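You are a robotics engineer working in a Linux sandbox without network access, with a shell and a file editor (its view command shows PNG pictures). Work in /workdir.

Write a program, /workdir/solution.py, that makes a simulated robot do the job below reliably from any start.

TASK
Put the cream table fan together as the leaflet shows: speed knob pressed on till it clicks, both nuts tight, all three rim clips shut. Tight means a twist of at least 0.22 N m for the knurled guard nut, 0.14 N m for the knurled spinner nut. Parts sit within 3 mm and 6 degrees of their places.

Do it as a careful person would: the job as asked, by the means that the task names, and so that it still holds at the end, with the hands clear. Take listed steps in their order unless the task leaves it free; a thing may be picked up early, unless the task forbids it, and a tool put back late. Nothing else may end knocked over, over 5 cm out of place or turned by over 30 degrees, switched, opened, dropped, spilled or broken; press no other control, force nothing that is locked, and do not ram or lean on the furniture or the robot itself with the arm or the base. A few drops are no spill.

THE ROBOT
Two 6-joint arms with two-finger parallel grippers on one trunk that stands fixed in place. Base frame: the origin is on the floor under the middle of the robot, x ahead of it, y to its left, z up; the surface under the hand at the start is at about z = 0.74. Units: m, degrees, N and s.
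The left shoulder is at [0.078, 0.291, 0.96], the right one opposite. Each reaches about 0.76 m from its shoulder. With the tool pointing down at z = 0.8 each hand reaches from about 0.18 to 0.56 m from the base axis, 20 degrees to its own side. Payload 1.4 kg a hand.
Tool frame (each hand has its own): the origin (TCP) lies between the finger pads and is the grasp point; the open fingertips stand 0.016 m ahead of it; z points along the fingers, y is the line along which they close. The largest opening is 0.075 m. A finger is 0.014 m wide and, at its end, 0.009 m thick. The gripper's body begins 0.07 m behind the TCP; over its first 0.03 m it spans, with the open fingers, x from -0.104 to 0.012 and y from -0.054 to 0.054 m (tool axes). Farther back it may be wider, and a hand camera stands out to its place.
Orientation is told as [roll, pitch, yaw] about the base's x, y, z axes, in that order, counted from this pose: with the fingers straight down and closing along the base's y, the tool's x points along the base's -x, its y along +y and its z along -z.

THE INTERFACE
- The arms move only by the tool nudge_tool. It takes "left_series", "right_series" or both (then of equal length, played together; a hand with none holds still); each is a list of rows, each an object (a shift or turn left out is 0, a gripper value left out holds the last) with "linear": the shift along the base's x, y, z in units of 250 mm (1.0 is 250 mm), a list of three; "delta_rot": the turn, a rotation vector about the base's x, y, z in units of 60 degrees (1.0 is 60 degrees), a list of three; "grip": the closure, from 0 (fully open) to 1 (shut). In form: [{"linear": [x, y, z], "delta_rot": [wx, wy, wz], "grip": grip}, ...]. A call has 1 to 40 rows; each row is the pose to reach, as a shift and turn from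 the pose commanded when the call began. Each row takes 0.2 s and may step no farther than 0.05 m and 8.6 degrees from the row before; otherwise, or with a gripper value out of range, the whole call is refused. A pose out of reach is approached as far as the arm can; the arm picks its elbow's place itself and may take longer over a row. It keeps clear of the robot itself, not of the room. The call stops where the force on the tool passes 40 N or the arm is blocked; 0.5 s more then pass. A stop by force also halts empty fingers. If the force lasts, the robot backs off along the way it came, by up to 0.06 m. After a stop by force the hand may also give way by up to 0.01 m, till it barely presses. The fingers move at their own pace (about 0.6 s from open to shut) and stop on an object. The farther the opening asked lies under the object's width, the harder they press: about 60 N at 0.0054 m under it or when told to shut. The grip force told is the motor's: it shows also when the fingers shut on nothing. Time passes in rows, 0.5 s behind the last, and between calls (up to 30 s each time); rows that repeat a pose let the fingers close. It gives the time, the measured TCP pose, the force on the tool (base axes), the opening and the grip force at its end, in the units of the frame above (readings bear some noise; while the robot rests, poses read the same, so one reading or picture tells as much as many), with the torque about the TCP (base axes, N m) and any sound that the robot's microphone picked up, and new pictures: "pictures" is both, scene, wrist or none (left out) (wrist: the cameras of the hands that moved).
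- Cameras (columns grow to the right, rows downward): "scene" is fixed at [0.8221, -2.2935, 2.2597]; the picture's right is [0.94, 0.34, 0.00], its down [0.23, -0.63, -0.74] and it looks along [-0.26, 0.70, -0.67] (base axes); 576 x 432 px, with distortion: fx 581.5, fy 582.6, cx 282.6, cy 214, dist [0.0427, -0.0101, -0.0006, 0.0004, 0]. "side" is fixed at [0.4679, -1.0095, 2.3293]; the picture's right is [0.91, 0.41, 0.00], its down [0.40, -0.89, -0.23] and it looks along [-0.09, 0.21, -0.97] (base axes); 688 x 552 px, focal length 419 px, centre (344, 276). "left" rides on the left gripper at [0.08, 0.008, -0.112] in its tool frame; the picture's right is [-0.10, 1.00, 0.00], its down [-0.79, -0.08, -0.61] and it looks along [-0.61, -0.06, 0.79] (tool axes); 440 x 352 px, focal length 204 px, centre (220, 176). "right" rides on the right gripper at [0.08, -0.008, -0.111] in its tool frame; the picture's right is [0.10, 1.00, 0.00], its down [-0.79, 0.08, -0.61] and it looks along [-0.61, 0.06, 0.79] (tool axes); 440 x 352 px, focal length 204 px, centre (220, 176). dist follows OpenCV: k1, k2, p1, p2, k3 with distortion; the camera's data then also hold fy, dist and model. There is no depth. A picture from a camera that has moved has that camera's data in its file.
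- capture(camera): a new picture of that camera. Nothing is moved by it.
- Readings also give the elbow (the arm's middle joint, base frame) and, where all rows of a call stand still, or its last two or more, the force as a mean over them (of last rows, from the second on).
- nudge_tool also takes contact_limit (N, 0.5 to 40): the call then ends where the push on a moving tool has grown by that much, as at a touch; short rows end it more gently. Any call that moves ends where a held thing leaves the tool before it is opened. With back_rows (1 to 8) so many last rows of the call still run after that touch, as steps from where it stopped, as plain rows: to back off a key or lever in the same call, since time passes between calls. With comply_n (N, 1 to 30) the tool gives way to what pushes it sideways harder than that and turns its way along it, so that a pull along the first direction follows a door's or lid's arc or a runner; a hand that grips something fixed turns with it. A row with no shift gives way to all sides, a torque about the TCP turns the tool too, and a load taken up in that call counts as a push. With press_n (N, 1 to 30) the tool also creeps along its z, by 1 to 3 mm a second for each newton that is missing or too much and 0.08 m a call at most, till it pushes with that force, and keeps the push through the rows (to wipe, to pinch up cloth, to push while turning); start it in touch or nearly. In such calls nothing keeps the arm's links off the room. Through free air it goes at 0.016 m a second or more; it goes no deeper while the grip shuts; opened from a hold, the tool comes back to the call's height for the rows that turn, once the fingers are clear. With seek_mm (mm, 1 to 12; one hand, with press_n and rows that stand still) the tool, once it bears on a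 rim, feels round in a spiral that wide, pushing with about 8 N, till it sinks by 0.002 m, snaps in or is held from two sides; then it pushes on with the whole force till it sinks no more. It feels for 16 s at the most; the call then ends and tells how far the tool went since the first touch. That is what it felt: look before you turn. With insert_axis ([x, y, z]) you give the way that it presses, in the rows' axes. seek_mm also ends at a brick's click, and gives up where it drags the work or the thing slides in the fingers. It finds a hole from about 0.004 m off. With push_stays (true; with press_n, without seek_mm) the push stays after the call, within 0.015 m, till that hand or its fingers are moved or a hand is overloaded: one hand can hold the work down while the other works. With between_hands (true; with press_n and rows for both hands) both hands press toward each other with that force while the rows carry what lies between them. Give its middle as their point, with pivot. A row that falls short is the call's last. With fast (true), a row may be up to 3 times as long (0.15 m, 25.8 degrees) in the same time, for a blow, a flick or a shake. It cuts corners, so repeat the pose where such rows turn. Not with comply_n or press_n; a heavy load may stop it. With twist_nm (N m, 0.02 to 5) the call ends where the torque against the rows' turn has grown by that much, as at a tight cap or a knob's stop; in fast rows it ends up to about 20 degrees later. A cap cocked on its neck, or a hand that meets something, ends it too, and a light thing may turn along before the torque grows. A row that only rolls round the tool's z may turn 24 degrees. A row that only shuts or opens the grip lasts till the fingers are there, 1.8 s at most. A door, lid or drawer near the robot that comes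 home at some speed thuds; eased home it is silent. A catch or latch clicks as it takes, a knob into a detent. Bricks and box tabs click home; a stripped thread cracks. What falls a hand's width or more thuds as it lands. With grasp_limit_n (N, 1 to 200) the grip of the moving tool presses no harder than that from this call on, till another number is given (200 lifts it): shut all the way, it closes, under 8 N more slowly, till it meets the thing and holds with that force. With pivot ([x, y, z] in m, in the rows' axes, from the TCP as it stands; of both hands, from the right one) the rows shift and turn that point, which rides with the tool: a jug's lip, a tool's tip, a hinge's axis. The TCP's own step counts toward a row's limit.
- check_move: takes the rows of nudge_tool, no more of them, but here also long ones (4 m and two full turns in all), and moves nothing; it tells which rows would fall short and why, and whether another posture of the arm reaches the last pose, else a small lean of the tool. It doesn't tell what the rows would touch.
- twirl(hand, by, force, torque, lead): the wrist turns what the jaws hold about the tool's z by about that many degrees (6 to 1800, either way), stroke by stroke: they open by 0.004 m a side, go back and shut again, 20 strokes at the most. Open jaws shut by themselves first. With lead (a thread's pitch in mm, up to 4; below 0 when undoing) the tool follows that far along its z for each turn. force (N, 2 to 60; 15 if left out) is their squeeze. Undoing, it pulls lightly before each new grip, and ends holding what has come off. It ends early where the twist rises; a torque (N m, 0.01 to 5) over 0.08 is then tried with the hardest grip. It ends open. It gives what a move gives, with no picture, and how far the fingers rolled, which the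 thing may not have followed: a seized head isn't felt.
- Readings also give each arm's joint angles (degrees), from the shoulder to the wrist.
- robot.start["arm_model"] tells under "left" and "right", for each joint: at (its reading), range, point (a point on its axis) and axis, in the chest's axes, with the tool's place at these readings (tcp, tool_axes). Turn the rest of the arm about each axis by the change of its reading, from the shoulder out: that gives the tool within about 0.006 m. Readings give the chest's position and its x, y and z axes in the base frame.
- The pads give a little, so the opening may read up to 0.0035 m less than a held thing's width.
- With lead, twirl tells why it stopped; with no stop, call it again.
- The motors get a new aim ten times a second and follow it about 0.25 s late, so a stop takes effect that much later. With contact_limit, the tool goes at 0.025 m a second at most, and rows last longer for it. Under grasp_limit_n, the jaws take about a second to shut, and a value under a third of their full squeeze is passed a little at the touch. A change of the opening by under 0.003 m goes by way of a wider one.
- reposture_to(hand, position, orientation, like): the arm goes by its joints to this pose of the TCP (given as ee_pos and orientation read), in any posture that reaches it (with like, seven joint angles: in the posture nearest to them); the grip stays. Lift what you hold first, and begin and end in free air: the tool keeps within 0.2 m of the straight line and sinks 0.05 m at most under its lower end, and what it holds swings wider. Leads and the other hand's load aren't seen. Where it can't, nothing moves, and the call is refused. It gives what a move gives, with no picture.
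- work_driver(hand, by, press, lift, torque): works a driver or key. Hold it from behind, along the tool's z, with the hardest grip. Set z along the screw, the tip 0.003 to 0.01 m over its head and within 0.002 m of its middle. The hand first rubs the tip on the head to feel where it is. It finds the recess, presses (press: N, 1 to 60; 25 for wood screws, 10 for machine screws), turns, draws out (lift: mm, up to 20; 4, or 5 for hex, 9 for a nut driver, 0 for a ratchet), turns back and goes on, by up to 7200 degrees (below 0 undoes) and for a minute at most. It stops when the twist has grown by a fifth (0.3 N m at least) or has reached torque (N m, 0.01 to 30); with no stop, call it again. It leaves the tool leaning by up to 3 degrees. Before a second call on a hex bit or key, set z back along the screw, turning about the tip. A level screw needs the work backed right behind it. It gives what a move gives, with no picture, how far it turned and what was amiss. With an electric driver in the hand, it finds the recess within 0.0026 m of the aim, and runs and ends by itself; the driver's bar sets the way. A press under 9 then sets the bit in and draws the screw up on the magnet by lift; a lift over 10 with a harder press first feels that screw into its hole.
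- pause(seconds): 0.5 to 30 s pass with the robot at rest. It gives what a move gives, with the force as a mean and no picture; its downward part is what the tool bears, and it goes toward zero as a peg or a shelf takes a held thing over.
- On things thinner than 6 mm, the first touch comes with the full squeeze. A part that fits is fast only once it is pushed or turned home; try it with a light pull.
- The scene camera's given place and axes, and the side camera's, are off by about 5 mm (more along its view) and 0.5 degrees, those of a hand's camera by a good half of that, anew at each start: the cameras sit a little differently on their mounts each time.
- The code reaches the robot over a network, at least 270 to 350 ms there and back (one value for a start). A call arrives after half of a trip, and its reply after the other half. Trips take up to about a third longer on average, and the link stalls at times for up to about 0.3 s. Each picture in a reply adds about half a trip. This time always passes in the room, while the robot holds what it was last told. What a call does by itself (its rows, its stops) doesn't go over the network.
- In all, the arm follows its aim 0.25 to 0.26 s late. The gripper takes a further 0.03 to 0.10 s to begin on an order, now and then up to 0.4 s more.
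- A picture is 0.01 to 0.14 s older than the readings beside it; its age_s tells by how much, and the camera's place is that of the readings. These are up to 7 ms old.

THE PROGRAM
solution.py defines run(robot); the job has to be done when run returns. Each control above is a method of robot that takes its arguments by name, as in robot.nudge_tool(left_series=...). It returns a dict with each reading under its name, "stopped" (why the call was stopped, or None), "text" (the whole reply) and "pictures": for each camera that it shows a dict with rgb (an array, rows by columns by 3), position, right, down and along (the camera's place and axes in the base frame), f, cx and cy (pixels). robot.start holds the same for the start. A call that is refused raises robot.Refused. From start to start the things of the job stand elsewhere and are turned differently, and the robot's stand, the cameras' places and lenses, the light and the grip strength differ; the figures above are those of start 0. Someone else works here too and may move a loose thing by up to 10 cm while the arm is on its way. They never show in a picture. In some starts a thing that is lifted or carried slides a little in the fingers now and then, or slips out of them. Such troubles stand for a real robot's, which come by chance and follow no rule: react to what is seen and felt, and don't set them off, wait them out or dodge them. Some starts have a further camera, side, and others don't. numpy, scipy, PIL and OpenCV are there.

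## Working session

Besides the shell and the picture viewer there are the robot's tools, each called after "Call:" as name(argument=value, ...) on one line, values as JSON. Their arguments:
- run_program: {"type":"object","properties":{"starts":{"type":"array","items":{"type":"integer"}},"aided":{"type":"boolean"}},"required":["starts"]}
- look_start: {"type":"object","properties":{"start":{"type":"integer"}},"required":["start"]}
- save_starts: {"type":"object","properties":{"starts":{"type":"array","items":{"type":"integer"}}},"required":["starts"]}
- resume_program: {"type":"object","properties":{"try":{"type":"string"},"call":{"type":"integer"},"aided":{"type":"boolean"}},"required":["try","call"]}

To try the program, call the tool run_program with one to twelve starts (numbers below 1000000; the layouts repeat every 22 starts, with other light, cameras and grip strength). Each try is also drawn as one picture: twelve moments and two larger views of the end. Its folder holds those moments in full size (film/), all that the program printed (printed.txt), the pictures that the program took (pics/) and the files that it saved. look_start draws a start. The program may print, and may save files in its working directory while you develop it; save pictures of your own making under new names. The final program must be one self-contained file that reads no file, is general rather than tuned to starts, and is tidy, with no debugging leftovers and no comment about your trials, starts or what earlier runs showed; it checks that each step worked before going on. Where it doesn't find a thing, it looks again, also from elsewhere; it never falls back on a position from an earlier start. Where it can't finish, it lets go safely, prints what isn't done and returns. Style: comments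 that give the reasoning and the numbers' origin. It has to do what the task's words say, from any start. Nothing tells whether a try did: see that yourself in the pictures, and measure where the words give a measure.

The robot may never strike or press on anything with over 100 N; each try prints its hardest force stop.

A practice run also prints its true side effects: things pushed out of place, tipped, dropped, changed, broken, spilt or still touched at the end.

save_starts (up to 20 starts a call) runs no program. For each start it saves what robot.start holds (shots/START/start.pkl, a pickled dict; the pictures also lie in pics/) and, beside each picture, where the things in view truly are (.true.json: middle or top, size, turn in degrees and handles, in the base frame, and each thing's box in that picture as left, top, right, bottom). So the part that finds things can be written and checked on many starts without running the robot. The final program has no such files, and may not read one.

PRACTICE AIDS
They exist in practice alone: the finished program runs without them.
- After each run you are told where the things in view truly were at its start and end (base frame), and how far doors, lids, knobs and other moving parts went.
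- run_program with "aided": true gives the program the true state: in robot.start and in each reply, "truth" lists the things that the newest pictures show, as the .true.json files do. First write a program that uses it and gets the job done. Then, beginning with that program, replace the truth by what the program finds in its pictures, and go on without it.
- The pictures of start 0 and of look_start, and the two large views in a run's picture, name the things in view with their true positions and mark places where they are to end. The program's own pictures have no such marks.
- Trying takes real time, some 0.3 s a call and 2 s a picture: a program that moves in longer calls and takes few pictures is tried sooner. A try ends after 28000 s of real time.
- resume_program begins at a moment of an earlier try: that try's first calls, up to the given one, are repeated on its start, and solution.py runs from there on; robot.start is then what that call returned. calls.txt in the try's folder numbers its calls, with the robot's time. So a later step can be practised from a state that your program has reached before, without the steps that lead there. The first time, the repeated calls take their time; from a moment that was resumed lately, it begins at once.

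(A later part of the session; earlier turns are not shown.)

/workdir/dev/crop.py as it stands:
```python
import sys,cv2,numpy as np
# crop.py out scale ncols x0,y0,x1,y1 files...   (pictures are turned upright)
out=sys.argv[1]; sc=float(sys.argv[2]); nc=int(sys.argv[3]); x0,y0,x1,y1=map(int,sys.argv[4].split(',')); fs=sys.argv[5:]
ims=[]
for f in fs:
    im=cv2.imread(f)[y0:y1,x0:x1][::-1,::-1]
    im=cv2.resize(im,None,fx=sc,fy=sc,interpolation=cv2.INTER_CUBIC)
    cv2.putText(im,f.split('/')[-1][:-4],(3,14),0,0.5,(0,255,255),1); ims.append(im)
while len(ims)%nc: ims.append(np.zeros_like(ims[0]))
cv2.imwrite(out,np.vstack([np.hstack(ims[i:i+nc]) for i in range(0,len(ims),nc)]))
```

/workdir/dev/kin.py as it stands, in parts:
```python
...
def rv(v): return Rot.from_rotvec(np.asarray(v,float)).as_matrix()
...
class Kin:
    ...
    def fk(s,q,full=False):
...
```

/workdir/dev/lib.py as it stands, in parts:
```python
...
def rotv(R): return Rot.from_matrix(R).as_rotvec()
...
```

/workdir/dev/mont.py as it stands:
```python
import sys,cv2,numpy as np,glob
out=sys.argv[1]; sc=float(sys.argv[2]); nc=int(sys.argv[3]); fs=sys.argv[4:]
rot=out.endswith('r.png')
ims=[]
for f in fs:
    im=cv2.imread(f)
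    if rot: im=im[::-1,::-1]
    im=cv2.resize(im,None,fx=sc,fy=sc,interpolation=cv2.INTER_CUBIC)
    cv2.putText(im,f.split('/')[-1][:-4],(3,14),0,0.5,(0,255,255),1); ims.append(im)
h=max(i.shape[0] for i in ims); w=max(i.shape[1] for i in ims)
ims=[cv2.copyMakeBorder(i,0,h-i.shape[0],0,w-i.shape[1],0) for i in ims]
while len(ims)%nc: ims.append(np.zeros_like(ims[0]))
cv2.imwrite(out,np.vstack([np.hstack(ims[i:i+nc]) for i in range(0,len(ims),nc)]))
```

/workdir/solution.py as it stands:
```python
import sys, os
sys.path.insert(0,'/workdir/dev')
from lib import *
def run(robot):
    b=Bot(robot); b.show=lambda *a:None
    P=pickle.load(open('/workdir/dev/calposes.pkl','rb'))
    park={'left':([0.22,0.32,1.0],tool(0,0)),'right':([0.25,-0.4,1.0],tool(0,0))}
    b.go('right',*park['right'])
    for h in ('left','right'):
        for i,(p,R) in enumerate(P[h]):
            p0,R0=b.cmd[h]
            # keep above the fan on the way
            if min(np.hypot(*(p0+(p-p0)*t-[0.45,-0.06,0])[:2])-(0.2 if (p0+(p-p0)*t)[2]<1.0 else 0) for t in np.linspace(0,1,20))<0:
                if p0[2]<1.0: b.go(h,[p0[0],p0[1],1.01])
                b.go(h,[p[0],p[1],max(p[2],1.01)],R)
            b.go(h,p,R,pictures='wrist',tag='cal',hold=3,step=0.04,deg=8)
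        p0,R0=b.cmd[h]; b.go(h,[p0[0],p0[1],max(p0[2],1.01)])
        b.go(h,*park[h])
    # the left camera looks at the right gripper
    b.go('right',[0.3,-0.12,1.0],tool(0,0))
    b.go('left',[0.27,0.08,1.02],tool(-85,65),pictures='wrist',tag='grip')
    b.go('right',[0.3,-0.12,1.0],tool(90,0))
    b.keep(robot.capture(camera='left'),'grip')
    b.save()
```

Call:
run_program(starts=[1,2], aided=true)

```text
start 1: the program ran to its end; ended at 268 s after 106 calls; force stops 0; side effects: none; picture: runs/005_start1/film.png
truly, at the start (base frame, m): cream table fan middle [0.429, -0.07, 0.841], turned -42.0 degrees; rear guard middle [0.563, -0.206, 0.757], turned -38.0 degrees; blue propeller middle [0.67, -0.009, 0.753], turned 39.0 degrees; front guard middle [0.289, 0.08, 0.768], turned -35.0 degrees; speed knob middle [0.462, 0.11, 0.749], turned 54.0 degrees; knurled guard nut middle [0.514, 0.054, 0.747], turned 136.0 degrees; knurled spinner nut middle [0.354, 0.254, 0.749], turned -148.0 degrees; back rim clip middle [0.349, 0.164, 0.748], turned to 110.0 degrees (shut 0.0, open 110.0); right rim clip middle [0.332, -0.014, 0.748], turned to 110.0 degrees (shut 0.0, open 110.0); left rim clip middle [0.186, 0.09, 0.748], turned to 110.0 degrees (shut 0.0, open 110.0); red plug middle [0.288, 0.285, 0.746], turned -45.0 degrees; red test lead middle [0.181, 0.207, 0.742]; red plug middle [0.26, 0.314, 0.746], turned -45.0 degrees; yellow plug middle [0.232, 0.342, 0.746], turned -45.0 degrees; yellow test lead middle [0.124, 0.263, 0.742]; red plug middle [0.175, 0.398, 0.746], turned -45.0 degrees
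truly, at the end (base frame, m): cream table fan middle [0.429, -0.07, 0.841], turned -42.0 degrees; rear guard middle [0.563, -0.206, 0.757], turned -38.0 degrees; blue propeller middle [0.67, -0.009, 0.753], turned 39.0 degrees; front guard middle [0.289, 0.08, 0.768], turned -35.0 degrees; speed knob middle [0.462, 0.11, 0.749], turned 54.0 degrees; knurled guard nut middle [0.514, 0.054, 0.747], turned 136.0 degrees; knurled spinner nut middle [0.354, 0.254, 0.749], turned -148.0 degrees; right rim clip middle [0.332, -0.014, 0.748], turned to 110.0 degrees (shut 0.0, open 110.0); left rim clip middle [0.186, 0.09, 0.748], turned to 110.0 degrees (shut 0.0, open 110.0); back rim clip middle [0.349, 0.164, 0.748], turned to 110.0 degrees (shut 0.0, open 110.0); red test lead middle [0.181, 0.207, 0.742]; red plug middle [0.26, 0.314, 0.746], turned -45.0 degrees; yellow test lead middle [0.124, 0.263, 0.742]; yellow plug middle [0.232, 0.342, 0.746], turned -45.0 degrees; red plug middle [0.175, 0.398, 0.746], turned -45.0 degrees
truly, parts that move: back rim clip turns from 0 (shut) to 110 (open) degrees: 110 at the start, 110 to 110 on the way, 110 at the end; right rim clip turns from 0 (shut) to 110 (open) degrees: 110 at the start, 110 to 110 on the way, 110 at the end; left rim clip turns from 0 (shut) to 110 (open) degrees: 110 at the start, 110 to 110 on the way, 110 at the end

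start 2: the program ran to its end; ended at 273 s after 106 calls; force stops 0; side effects: none; picture: runs/005_start2/film.png
truly, at the start (base frame, m): cream table fan middle [0.427, -0.083, 0.841], turned -41.0 degrees; rear guard middle [0.559, -0.216, 0.757], turned -48.0 degrees; blue propeller middle [0.691, -0.051, 0.753], turned 5.0 degrees; front guard middle [0.316, 0.116, 0.768], turned -52.0 degrees; speed knob middle [0.438, 0.188, 0.749], turned 30.0 degrees; knurled guard nut middle [0.406, 0.256, 0.747], turned -21.0 degrees; knurled spinner nut middle [0.576, 0.068, 0.749], turned -144.0 degrees; left rim clip middle [0.22, 0.154, 0.748], turned to 110.0 degrees (shut 0.0, open 110.0); back rim clip middle [0.397, 0.18, 0.748], turned to 110.0 degrees (shut 0.0, open 110.0); right rim clip middle [0.331, 0.014, 0.748], turned to 110.0 degrees (shut 0.0, open 110.0); red plug middle [0.288, 0.285, 0.746], turned -45.0 degrees; red test lead middle [0.181, 0.207, 0.742]; red plug middle [0.26, 0.314, 0.746], turned -45.0 degrees; yellow plug middle [0.232, 0.342, 0.746], turned -45.0 degrees; yellow test lead middle [0.124, 0.263, 0.742]; yellow plug middle [0.203, 0.37, 0.746], turned -45.0 degrees
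truly, at the end (base frame, m): cream table fan middle [0.278, -0.008, 0.787], turned -126.0 degrees; rear guard middle [0.559, -0.216, 0.757], turned -48.0 degrees; blue propeller middle [0.691, -0.051, 0.753], turned 5.0 degrees; front guard middle [0.328, 0.209, 0.768], turned -55.0 degrees; speed knob middle [0.438, 0.188, 0.749], turned 30.0 degrees; knurled guard nut middle [0.444, 0.384, 0.747], turned 8.0 degrees; knurled spinner nut middle [0.576, 0.068, 0.749], turned -144.0 degrees; right rim clip middle [0.336, 0.106, 0.747], turned to 102.6 degrees (shut 0.0, open 110.0); red test lead middle [0.183, 0.214, 0.742]; left rim clip middle [0.234, 0.253, 0.749], turned to 110.0 degrees (shut 0.0, open 110.0); red plug middle [0.269, 0.316, 0.746], turned -30.0 degrees; yellow test lead middle [0.124, 0.263, 0.742]; red plug middle [0.247, 0.328, 0.746], turned -37.0 degrees; yellow plug middle [0.232, 0.342, 0.746], turned -45.0 degrees; yellow plug middle [0.203, 0.37, 0.746], turned -45.0 degrees; red plug middle [0.175, 0.398, 0.746], turned -45.0 degrees
truly, parts that move: left rim clip turns from 0 (shut) to 110 (open) degrees: 110 at the start, 110 to 110 on the way, 110 at the end; back rim clip turns from 0 (shut) to 110 (open) degrees: 110 at the start, 110 to 110 on the way, 110 at the end; right rim clip turns from 0 (shut) to 110 (open) degrees: 110 at the start, 102.6 to 110 on the way, 102.6 at the end
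```

View /workdir/runs/005_start2/film.png

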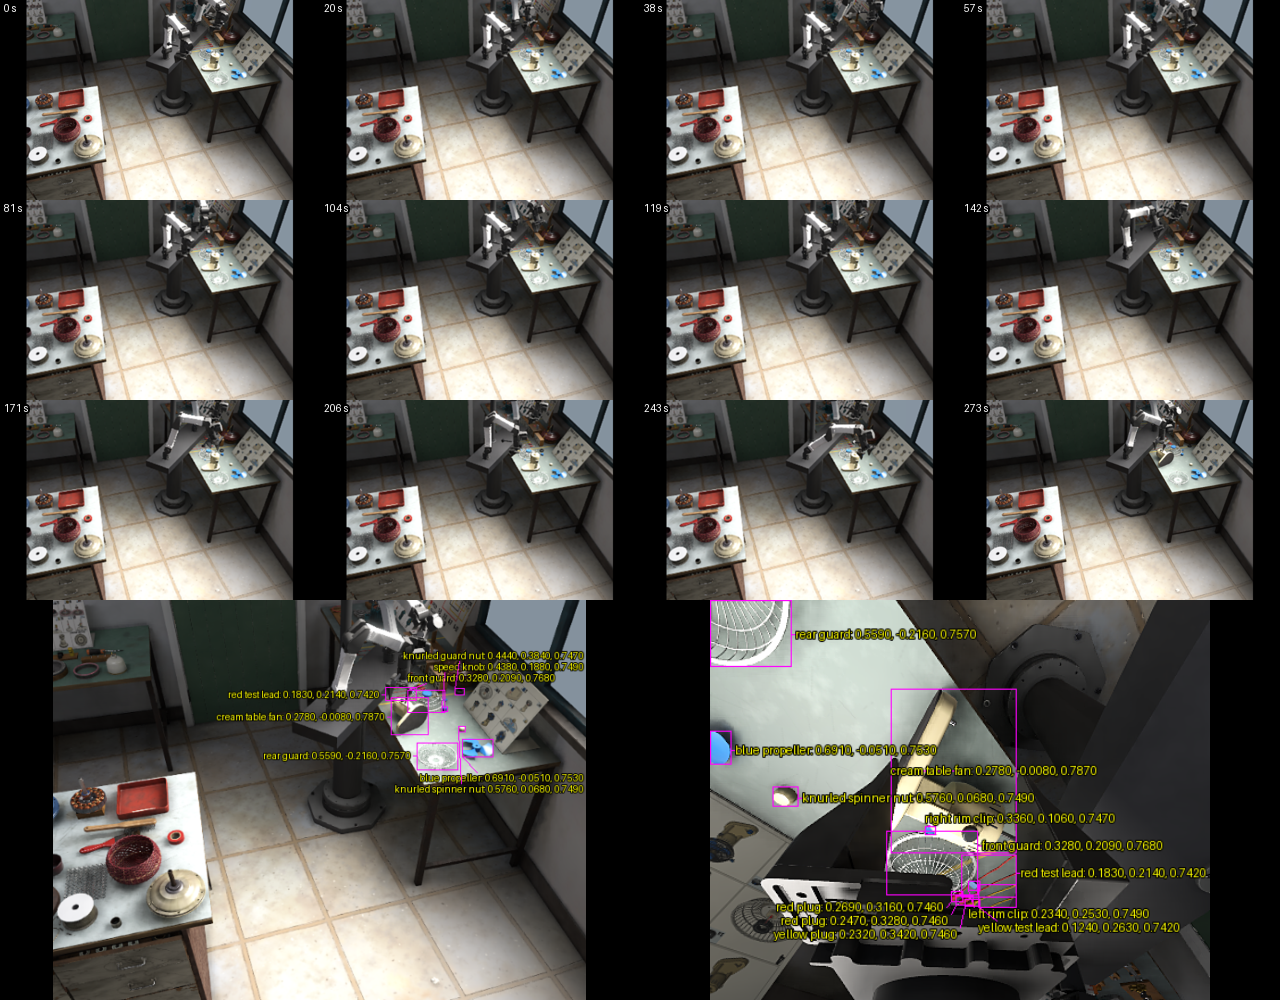

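```bash
cd /workdir; F=($(ls runs/005_start1/pics/*.png | tail -2)); python3 dev/mont.py pics/a_r.png 1.8 2 ${F[@]}
```

```text
(no output)
```

View /workdir/pics/a_r.png

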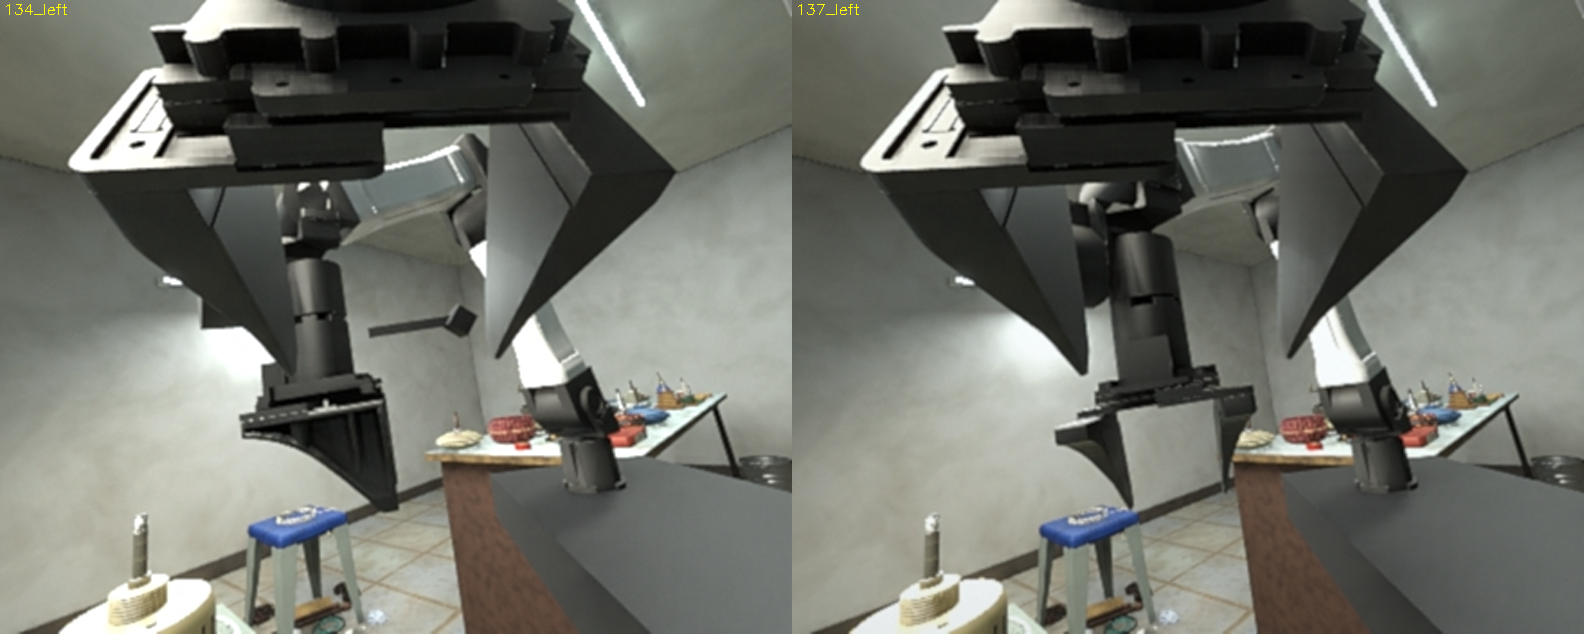

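```bash
cd /workdir; cat > dev/sfm.py <<'EOF'
import sys; sys.path.insert(0,'/workdir/dev')
from lib import *
import cv2
from scipy.optimize import least_squares
from scipy.sparse import lil_matrix
def load(run,tmax=1e9):
    L=pickle.load(open(run+'/log.pkl','rb')); V=[]
    for r in L:
        if r['tag']!='cal' or r['clock']>tmax: continue
        for h,c in r['pictures'].items():
            V.append(dict(h=h,img=c['rgb'],C=np.array(c['position']),R=Rot.from_matrix(np.array([c['right'],c['down'],c['along']])).as_matrix(),f=c['f'],c=np.array([c['cx'],c['cy']]),r=r,q=np.radians(np.array(r[h+'_joint angles'])[[0,1,3,4,5,6]]),dist=c.get('dist')))
    return V
def tracks(V):
    sift=cv2.SIFT_create(3000,contrastThreshold=0.015)
    for h in ('left','right'):
        S=np.array([cv2.cvtColor(v['img'],cv2.COLOR_RGB2GRAY) for v in V if v['h']==h])
        m=(np.percentile(S,90,axis=0)<90).astype(np.uint8); m[235:,60:400]=1
        m=1-cv2.dilate(m,np.ones((9,9)))
        for v in V:
            if v['h']!=h: continue
            g=cv2.cvtColor(v['img'],cv2.COLOR_RGB2GRAY)
            k,d=sift.detectAndCompute(g,m); v['kp']=np.array([p.pt for p in k])-0.25+0.5; d=np.sqrt(d/d.sum(1,keepdims=True)); v['d']=d
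    par={}
    def find(a):
        while par.setdefault(a,a)!=a: a=par[a]
        return a
    for i,a in enumerate(V):
        for j,b in enumerate(V[:i]):
            if a['R'][2]@b['R'][2]<0.6: continue
            S=a['d']@b['d'].T; o=np.argsort(-S,1)[:,:2]; ar=np.arange(len(o))
            d1=np.sqrt(2-2*np.minimum(S[ar,o[:,0]],1));d2=np.sqrt(2-2*np.minimum(S[ar,o[:,1]],1))
            ok=(d1<0.72*d2)&(S.argmax(0)[o[:,0]]==ar)
            if ok.sum()<15: continue
            ia=ar[ok];ib=o[ok,0]
            E,inl=cv2.findEssentialMat((a['kp'][ia]-a['c'])/a['f'],(b['kp'][ib]-b['c'])/b['f'],np.eye(3),cv2.RANSAC,0.999,0.8/a['f'])
            if inl is None or inl.sum()<15: continue
            for x,y in zip(ia[inl[:,0]>0],ib[inl[:,0]>0]): par[find((i,x))]=find((j,y))
    T={}
    for k in list(par): T.setdefault(find(k),[]).append(k)
    return [t for t in T.values() if len(t)>=3 and len({i for i,_ in t})==len(t)]
def solve(V,T):
    X=[];ci=[];pi=[];uv=[]
    for t in T:
        A=np.zeros((3,3));b=np.zeros(3);D=[]
        for i,k in t:
            v=V[i]; d=v['R'].T@np.r_[(v['kp'][k]-v['c'])/v['f'],1]; d/=np.linalg.norm(d); M=np.eye(3)-np.outer(d,d);A+=M;b+=M@v['C'];D.append(d)
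        x=np.linalg.solve(A+1e-9*np.eye(3),b)
        if min((V[i]['R']@(x-V[i]['C']))[2] for i,_ in t)<0.1: continue
        if max(np.linalg.norm(np.cross(d,x-V[i]['C']))/np.linalg.norm(x-V[i]['C']) for d,(i,_) in zip(D,t))>0.15: continue
        for i,k in t: ci.append(i);pi.append(len(X));uv.append((V[i]['kp'][k]-V[i]['c'])/V[i]['f'])
        X.append(x)
    X=np.array(X);ci=np.array(ci);pi=np.array(pi);uv=np.array(uv);n=len(V)
    R=np.array([v['R'] for v in V]);C=np.array([v['C'] for v in V]);R0=R.copy();C0=C.copy()
    import scipy.sparse as sp, scipy.sparse.linalg as sl
    for it in range(40):
        d=X[pi]-C[ci]; y=np.einsum('nij,nj->ni',R[ci],d); r=(y[:,:2]/y[:,2:]-uv)*204
        e=np.linalg.norm(r,axis=1); s=max(0.6,10*0.8**it); w=1/np.sqrt(1+(e/s)**2)
        Jp=np.zeros((len(y),2,3));Jp[:,0,0]=Jp[:,1,1]=1/y[:,2];Jp[:,:,2]=-y[:,:2]/y[:,2:]**2;Jp*=204*w[:,None,None]
        JX=Jp@R[ci]; Jw=np.cross(JX,d[:,None,:])
        rows=np.arange(2*len(y)).reshape(-1,2,1)+np.zeros((1,1,9),int)
        cols=np.concatenate([6*ci[:,None]+np.arange(6),6*n+3*pi[:,None]+np.arange(3)],1)[:,None,:]+np.zeros((1,2,1),int)
        J=sp.csr_matrix((np.concatenate([-JX,Jw,JX],2).ravel(),(rows.ravel(),cols.ravel())),shape=(2*len(y),6*n+3*len(X)))
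        pr=np.r_[np.tile([1/0.02]*3+[1/0.2]*3,n)**2,np.full(3*len(X),1.0)]
        g0=np.r_[np.c_[C-C0,Rot.from_matrix(R.transpose(0,2,1)@R0).as_rotvec()].ravel(),np.zeros(3*len(X))]
        dx=-sl.spsolve((J.T@J+sp.diags(pr)).tocsc(),J.T@(r*w[:,None]).ravel()+pr*g0)
        c=dx[:6*n].reshape(-1,6);C+=c[:,:3];R=R@Rot.from_rotvec(-c[:,3:]).as_matrix();X+=dx[6*n:].reshape(-1,3)
    print('points',len(X),'median',np.median(e),'inl',(e<1).mean())
    cnt=np.bincount(ci[e<1],minlength=n)
    for i,v in enumerate(V): v['Ct']=C[i];v['Rt']=R[i];v['n']=cnt[i]
    return X,np.bincount(pi[e<1],minlength=len(X))
if __name__=='__main__':
    V=load(sys.argv[1],float(sys.argv[2])); print(len(V),V[0]['f'],V[0]['dist'])
    T=tracks(V); X,cnt=solve(V,T)
    for v in V: v.pop('d');v['r']={k:x for k,x in v['r'].items() if k!='pictures'}
    pickle.dump((V,X,cnt),open(sys.argv[1]+'/sfm.pkl','wb'))
    for v in V[::4]: print(v['h'],v['n'],np.degrees(v['q']).round(),((v['Ct']-v['C'])*1000).round(1),np.degrees(rotv(v['Rt'].T@v['R'])).round(1))
EOF
time python3 dev/sfm.py runs/005_start1 1000; python3 dev/sfm.py runs/005_start2 245 | head -3
```

```text
80 203.7 None
points 1806 median 0.2612549047808007 inl 0.8870619186319647
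left 80 [ 30.   7.  94.  78.  90. -26.] [ 1.5 -2.3 -0.3] [ 2.  -2.1 -2.6]
left 286 [ 44. -12. 104.  52. 108.  13.] [2.1 0.8 2.4] [ 2.5 -2.2 -1.4]
left 33 [ 15.  20. 107.  43.  98. -10.] [2.6 1.  1.5] [ 2.6 -1.  -2.6]
left 169 [ 6. 16. 71. 74. 84.  8.] [ 1.7  2.4 -1. ] [ 2.9 -1.2 -2.2]
left 138 [20. 38. 54. 56. 77. 13.] [ 2.6 -0.4 -1.2] [ 2.9 -2.  -1.2]
left 140 [ 11.  34.  58.  67.  83. -20.] [ 2.9 -2.3  2.6] [ 2.9 -1.3 -2. ]
left 179 [23. 39. 43. 64. 84. 59.] [-0.6  0.2 -6. ] [ 2.8 -2.  -1.3]
left 50 [ 31.   6. 126.  35.  80. -15.] [ 2.1 -1.   0.2] [ 2.3 -2.6 -2.3]
left 192 [ 15. -12. 118.  59.  64.   8.] [ 1.5  2.2 -5.3] [ 2.6 -2.6 -2. ]
left 92 [ 22. -15. 119.  44.  66. -52.] [-0.7 -2.9  6.8] [ 2.8 -2.7 -1. ]
right 68 [36.  5. 93. 77. 91.  1.] [ 2.2 -1.6  4.9] [-1.6  1.7  2.2]
right 139 [ 52.   8.  88.  55. 105.  59.] [-0.8 -5.1 -2.9] [-3.9  1.1  2. ]
right 157 [51. 31. 55. 61. 99. 78.] [-1.2 -2.7 -6.9] [-4.   1.   2.1]
right 101 [ 30.  34.  52.  66.  72. -84.] [ 5.4  2.1 -0.5] [-2.   1.3  1.8]
right 45 [ 17.  13. 109.  57.  89. -62.] [4.2 1.1 2. ] [-0.   2.1  2. ]
right 202 [12. 12. 90. 55. 95. 72.] [-6.   2.1 -0.7] [-1.1  2.8  2.3]
right 162 [ 23.  -2. 121.  54.  87.  24.] [-0.8 -2.6  4.5] [-1.   1.9  2.1]
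right 92 [ 18. -18. 129.  40.  87.  -9.] [-1.2 -1.5  1.5] [-1.5  1.7  2.2]
right 79 [ 11. -23. 114.  58.  74. -53.] [ 0.7  0.1 -1.6] [-0.9  1.3  1.7]
right 203 [ 26. -30. 151.  33. 120.  69.] [-7.2  0.7 -4.5] [-2.3  3.1  2.1]
78 203.7 None
points 1337 median 0.25527267248047697 inl 0.887134745880072
left 30 [ 30.   8.  93.  78.  90. -26.] [ 0.4 -1.6  1.7] [1.2 3.3 2.3]
real	3m2.186s
user	3m23.654s
sys	0m4.545s
```

```bash
cd /workdir; cat > dev/fitkin.py <<'EOF'
import sys; sys.path.insert(0,'/workdir/dev')
from lib import *
from scipy.optimize import least_squares
np.set_printoptions(linewidth=200,suppress=True,precision=2)
for run,st in (('005_start1',1),('005_start2',2)):
  V,X,cnt=pickle.load(open(f'runs/{run}/sfm.pkl','rb'))
  s=pickle.load(open(f'shots/{st}/start.pkl','rb'))
  K={h:Kin(s,h) for h in ('left','right')}
  L=pickle.load(open(f'runs/{run}/log.pkl','rb'))
  ck=[r['clock'] for r in L]
  for v in V:
    i=ck.index(v['r']['clock']); h=v['h']
    qp=np.radians(np.array(L[i-1][h+'_joint angles'])[[0,1,3,4,5,6]]); v['dir']=np.tanh((v['q']-qp)/0.02)
    p,R,P,A=K[h].fk(v['q'],True); v['P']=P;v['A']=A;v['p']=p;v['Rtool']=R
    v['fkerr']=np.linalg.norm(p-v['r'][h+'_ee_pos'])
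    # gravity torque with guessed masses
    pts=[(P[1]+P[2])/2,(P[2]+P[3])/2,P[3],P[4],P[5]+R[:,2]*0.03]; ms=[1.3,0.9,0.4,0.4,0.7]; own=[1,2,3,4,5]
    v['tau']=np.array([sum(A[j]@np.cross(x-P[j],[0,0,-9.8*m]) for x,m,o in zip(pts,ms,own) if o>=j) for j in range(6)])
  V=[v for v in V if v['n']>50]
  print(run,len(V),'fk err',max(v['fkerr'] for v in V))
  def res(x,use):
    out=[]; g=x[:7]
    for v in V:
      y=x[7:].reshape(2,-1)[int(v['h']=='right')]
      dq=y[0:6]+use[0]*y[12:18]*v['tau']+use[1]*y[18:24]*v['dir']+use[2]*y[24:30]*np.tanh(v['tau']/0.1)+use[3]*y[30:36]*(v['q']-K[v['h']].q0)
      k=K[v['h']]; p,R=k.fk(v['q']+dq); D=R@v['Rtool'].T
      C=p+D@(v['C']-v['p'])+R@y[6:9]; Rc=D@rv(v['Rtool']@y[9:12])@v['R'].T
      G=rv(g[:3]); Ct=G@(v['Ct']-[0.4,0,1])*(1+g[6])+[0.4,0,1]+g[3:6]; Rt=G@v['Rt'].T
      out.append(np.r_[(C-Ct)*1000,np.degrees(rotv(Rc@Rt.T))*5])
    return np.array(out)
  for use in ([0,0,0,0],[1,0,0,0],[1,1,0,0],[1,1,1,0],[1,1,1,1]):
    r=least_squares(lambda x:np.r_[res(x,use).ravel(),x*10],np.zeros(7+72),loss='soft_l1',max_nfev=8)
    e=res(r.x,use); print(use,'rms mm',np.sqrt((e[:,:3]**2).mean(0)),'deg',np.sqrt((e[:,3:]**2).mean(0))/5)
    if use in ([1,0,0,0],[1,1,1,1]):
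      print(' gauge',np.degrees(r.x[:3]),r.x[3:7]*1000)
      for y in r.x[7:].reshape(2,-1): print('  off',np.degrees(y[:6]),'cam',y[6:9]*1000,np.degrees(y[9:12]),'comp',np.degrees(y[12:18]),'\n     dir',np.degrees(y[18:24]),'sgn',np.degrees(y[24:30]),'gain%',y[30:36]*100)
EOF
time python3 dev/fitkin.py
```

```text
Traceback (most recent call last):
  File "/workdir/dev/fitkin.py", line 10, in <module>
    ck=[r['clock'] for r in L]
        ~^^^^^^^^^
KeyError: 'clock'

real	0m0.540s
user	0m0.557s
sys	0m0.096s
```

```bash
cd /workdir; sed -i "s/ck=\[r\['clock'\] for r in L\]/ck=[r.get('clock') for r in L]/" dev/fitkin.py; python3 -c "
import pickle
L=pickle.load(open('runs/005_start1/log.pkl','rb')); print(L[-1].keys(), L[-1]['text'])"; time python3 dev/fitkin.py
```

```text
dict_keys(['stopped', 'text', 'taken', 'truth', 'pictures', 'tag', 'cmd']) taken
005_start1 67 fk err 0.0007375467622935124
[0, 0, 0, 0] rms mm [2.19 1.28 1.27] deg [0.31 0.21 0.15]
[1, 0, 0, 0] rms mm [1.86 2.15 3.37] deg [0.48 0.46 0.31]
 gauge [-0.49  0.7  -0.53] [-0.3  -5.65 -4.61  5.58]
  off [ 1.13 -0.27  0.02 -0.23  0.96 -1.1 ] cam [-3.97  1.47  5.05] [-0.44 -0.4   1.09] comp [-0.    0.03  0.08 -0.13  0.    0.  ] 
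     dir [ 0. -0.  0.  0.  0. -0.] sgn [-0.  0. -0.  0. -0.  0.] gain% [ 0.  0. -0.  0. -0.  0.]
  off [ 0.22  0.29  0.03  0.46  0.05 -0.97] cam [-1.69 -3.92 -7.03] [ 0.2   0.51 -0.94] comp [ 0.    0.14  0.29  0.26  0.03 -0.  ] 
     dir [0. 0. 0. 0. 0. 0.] sgn [0. 0. 0. 0. 0. 0.] gain% [0. 0. 0. 0. 0. 0.]
[1, 1, 0, 0] rms mm [1.87 2.18 3.16] deg [0.56 0.41 0.37]
[1, 1, 1, 0] rms mm [1.85 1.61 2.5 ] deg [0.53 0.42 0.19]
[1, 1, 1, 1] rms mm [1.21 1.51 1.7 ] deg [0.21 0.33 0.16]
 gauge [-0.44  0.89 -0.64] [-0.83 -7.01 -7.79  2.41]
  off [ 1.35 -0.24  0.04 -0.35  1.53 -1.03] cam [-4.83  0.8   6.05] [-0.18 -0.05  1.02] comp [-0.    0.02  0.17 -0.09  0.04  0.  ] 
     dir [-0.1  -0.01 -0.06 -0.05  0.   -0.03] sgn [-0.   -0.24  0.04 -0.34  0.26  0.  ] gain% [ 0.14  0.39  0.2   0.01 -0.15  0.05]
  off [-0.25  0.32  0.01  0.7  -0.18 -0.98] cam [-1.74 -2.69 -3.47] [ 0.17  0.12 -0.96] comp [-0.    0.04  0.2   0.35 -0.01 -0.  ] 
     dir [-0.06 -0.07 -0.08  0.04 -0.1  -0.01] sgn [ 0.    0.32  0.01  0.71  0.01 -0.  ] gain% [-0.2  -0.5   0.08 -0.24  0.03  0.1 ]
005_start2 57 fk err 0.0008826745102975144
[0, 0, 0, 0] rms mm [1.77 2.04 1.42] deg [0.31 0.32 0.31]
[1, 0, 0, 0] rms mm [2.42 2.43 1.44] deg [0.4  0.35 0.32]
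 gauge [0.09 0.57 0.63] [ 0.52  6.31 -4.89 -3.3 ]
  off [-0.66  0.39  0.06  0.66 -0.35  0.72] cam [-8.36  0.88 -3.41] [-0.    0.51 -0.73] comp [ 0.    0.06  0.32  0.42 -0.03 -0.  ] 
     dir [-0. -0.  0. -0.  0. -0.] sgn [ 0. -0. -0.  0. -0.  0.] gain% [ 0.  0. -0. -0.  0. -0.]
  off [ 1.06 -0.4   0.   -0.51  0.83 -0.91] cam [-2.01  1.58  5.39] [ 0.24 -0.56 -0.92] comp [ 0.    0.    0.03 -0.29 -0.    0.  ] 
     dir [0. 0. 0. 0. 0. 0.] sgn [0. 0. 0. 0. 0. 0.] gain% [0. 0. 0. 0. 0. 0.]
[1, 1, 0, 0] rms mm [2.46 2.51 2.18] deg [0.38 0.36 0.35]
[1, 1, 1, 0] rms mm [2.06 2.27 3.12] deg [0.35 0.33 0.35]
[1, 1, 1, 1] rms mm [2.67 2.66 3.38] deg [0.5  0.94 0.23]
 gauge [0.32 0.38 0.26] [ 0.46  5.09 -2.55 -3.36]
  off [-0.64  0.29  0.03  0.37 -0.32  0.65] cam [-9.01  0.21 -5.07] [ 0.03  0.37 -0.66] comp [ 0.   -0.04  0.2   0.23 -0.   -0.  ] 
     dir [-0.05 -0.01  0.1   0.05 -0.07  0.09] sgn [-0.    0.29  0.03  0.36 -0.01 -0.  ] gain% [ 0.13 -0.49  0.24 -0.25 -0.    0.04]
  off [ 0.46 -0.29  0.01 -0.32  0.72 -0.55] cam [-1.36  1.58  5.35] [ 0.36 -0.39 -0.56] comp [ 0.   -0.03  0.05 -0.16 -0.01  0.  ] 
     dir [-0.13  0.05  0.11  0.01 -0.13  0.08] sgn [-0.   -0.29  0.01 -0.32 -0.09  0.  ] gain% [ 0.8   0.39 -0.09  0.19  0.04 -0.54]
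real	0m34.981s
user	0m39.041s
sys	0m0.180s
```

```bash
cd /workdir; python3 - <<'EOF'
s=open('dev/fitkin.py').read()
s=s.replace("""    r=least_squares(lambda x:np.r_[res(x,use).ravel(),x*10],np.zeros(7+72),loss='soft_l1',max_nfev=8)
    e=res(r.x,use);""","""    x=np.zeros(79); pw=np.r_[[1]*7,np.tile([10]*6+[200]*3+[100]*3+[50]*24,2)]
    for it in range(3):
        e0=res(x,use).ravel(); J=np.array([(res(x+1e-5*np.eye(79)[i],use).ravel()-e0)/1e-5 for i in range(79)]).T; dx=np.zeros(79)
        for k in range(10):
            ee=np.linalg.norm((e0+J@dx).reshape(-1,6),axis=1); w=np.repeat(1/(1+(ee/3)**2),6)
            dx=-np.linalg.solve(J.T@(J*w[:,None])+np.diag(pw**2),J.T@(w*e0)+pw**2*x)
        x=x+dx
    class r: pass
    r.x=x
    e=res(r.x,use);""")
s=s.replace("'rms mm',np.sqrt((e[:,:3]**2).mean(0)),'deg',np.sqrt((e[:,3:]**2).mean(0))/5","'mad mm',1.48*np.median(abs(e[:,:3]),0),'deg',1.48*np.median(abs(e[:,3:]),0)/5")
s=s.replace("if use in ([1,0,0,0],[1,1,1,1])","if use in ([0,0,0,0],[1,1,1,0])")
open('dev/fitkin.py','w').write(s)
EOF
python3 dev/fitkin.py
```

```text
005_start1 67 fk err 0.0007375467622935124
[0, 0, 0, 0] mad mm [0.77 0.81 0.72] deg [0.19 0.16 0.16]
 gauge [-0.13  1.07 -1.01] [  0.48 -10.17  -7.79   2.37]
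  off [ 1.94  0.71  0.21 -0.83  2.2  -1.9 ] cam [-5.12 -0.79  4.21] [0.08 0.22 0.03] comp [0. 0. 0. 0. 0. 0.] 
     dir [0. 0. 0. 0. 0. 0.] sgn [0. 0. 0. 0. 0. 0.] gain% [0. 0. 0. 0. 0. 0.]
  off [-1.18  0.9   0.48  2.17 -0.61 -2.35] cam [ 1.1   0.41 -0.78] [ 0.2  -0.08 -0.04] comp [0. 0. 0. 0. 0. 0.] 
     dir [0. 0. 0. 0. 0. 0.] sgn [0. 0. 0. 0. 0. 0.] gain% [0. 0. 0. 0. 0. 0.]
[1, 0, 0, 0] mad mm [0.64 0.67 0.58] deg [0.12 0.06 0.18]
[1, 1, 0, 0] mad mm [0.58 0.59 0.64] deg [0.12 0.06 0.08]
[1, 1, 1, 0] mad mm [0.53 0.65 0.6 ] deg [0.11 0.06 0.08]
 gauge [-0.13  1.25 -0.99] [-0.16 -9.95 -9.81  2.12]
  off [ 1.93  0.23 -0.51 -1.07  2.14 -1.86] cam [-5.14 -0.78  5.51] [0.14 0.08 0.03] comp [0.   0.06 0.18 0.33 0.05 0.  ] 
     dir [-0.12 -0.   -0.01 -0.   -0.   -0.  ] sgn [ 0.    0.01 -0.02  0.15  0.34  0.  ] gain% [0. 0. 0. 0. 0. 0.]
  off [-1.15  0.61 -0.39  1.59 -0.69 -2.3 ] cam [ 1.01  0.45 -0.08] [ 0.24 -0.17 -0.04] comp [ 0.    0.05  0.21  0.27 -0.27 -0.  ] 
     dir [-0.1  -0.01  0.02  0.04 -0.07 -0.03] sgn [ 0.    0.02 -0.02  0.42  0.25 -0.  ] gain% [0. 0. 0. 0. 0. 0.]
[1, 1, 1, 1] mad mm [0.46 0.52 0.64] deg [0.12 0.06 0.09]
005_start2 57 fk err 0.0008826745102975144
[0, 0, 0, 0] mad mm [0.63 1.12 0.8 ] deg [0.14 0.16 0.14]
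 gauge [-0.75  0.86  1.32] [-0.65 10.28 -4.49 -4.99]
  off [-1.95  0.54  0.57  2.97 -1.63  1.38] cam [-3.89  2.02  5.17] [-0.06  0.02 -0.08] comp [0. 0. 0. 0. 0. 0.] 
     dir [0. 0. 0. 0. 0. 0.] sgn [0. 0. 0. 0. 0. 0.] gain% [0. 0. 0. 0. 0. 0.]
  off [ 2.08  0.48 -0.13 -1.04  1.52 -1.51] cam [-4.76  1.75  0.09] [ 0.2  -0.08 -0.05] comp [0. 0. 0. 0. 0. 0.] 
     dir [0. 0. 0. 0. 0. 0.] sgn [0. 0. 0. 0. 0. 0.] gain% [0. 0. 0. 0. 0. 0.]
[1, 0, 0, 0] mad mm [0.68 0.86 0.72] deg [0.08 0.08 0.18]
[1, 1, 0, 0] mad mm [0.65 0.69 0.72] deg [0.07 0.09 0.07]
[1, 1, 1, 0] mad mm [0.66 0.68 0.69] deg [0.06 0.08 0.08]
 gauge [-0.81  1.02  1.38] [-1.57 10.5  -5.51 -5.34]
  off [-2.01  0.02  0.97  2.73 -1.73  1.45] cam [-3.73  2.05  6.19] [ 0.   -0.09 -0.08] comp [ 0.    0.06 -0.05  0.5  -0.18  0.  ] 
     dir [-0.15 -0.02 -0.01 -0.01  0.   -0.02] sgn [0.   0.   0.04 0.11 0.32 0.  ] gain% [0. 0. 0. 0. 0. 0.]
  off [ 2.15  0.14  0.03 -1.09  1.51 -1.49] cam [-5.01  1.79  0.35] [ 0.21 -0.11 -0.05] comp [ 0.    0.05 -0.02  0.38  0.12 -0.  ] 
     dir [-0.11  0.01  0.03  0.02 -0.02 -0.02] sgn [ 0.    0.01  0.   -0.06  0.1  -0.  ] gain% [0. 0. 0. 0. 0. 0.]
[1, 1, 1, 1] mad mm [0.59 0.61 0.79] deg [0.07 0.09 0.08]
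```

```bash
cd /workdir
cat > /tmp/top.py <<'EOF'
import pickle,cv2,numpy as np
ims=[]
for i in [0,3,4,9,10,12,13,17,18,20,21,8]:
    s=pickle.load(open(f'/workdir/shots/{i}/start.pkl','rb')); c=s['pictures']['side']
    ys,xs=np.meshgrid(np.arange(0.5,-0.45,-0.0025),np.arange(0.95,0.0,-0.0025))
    P=np.stack([xs,ys,0*xs+0.74],-1)-c['position']
    z=P@c['along']; im=cv2.remap(c['rgb'][...,::-1],(P@c['right']/z*c['f']+c['cx']-.5).astype('f4'),(P@c['down']/z*c['f']+c['cy']-.5).astype('f4'),cv2.INTER_CUBIC)
    px=lambda x,y:(int((0.5-y)/0.0025),int((0.95-x)/0.0025))
    for sg in (1,-1):
        cv2.circle(im,px(0.06,0.3*sg),int(0.4/0.0025),(0,0,255),1); cv2.circle(im,px(0.06,0.3*sg),int(0.66/0.0025),(0,255,0),1)
    cv2.putText(im,str(i),(3,16),0,0.6,(0,255,255),2); ims.append(im)
cv2.imwrite('/workdir/pics/a.png',np.vstack([np.hstack(ims[r*4:r*4+4]) for r in range(3)]))
EOF
python3 /tmp/top.py
```

```text
(no output)
```

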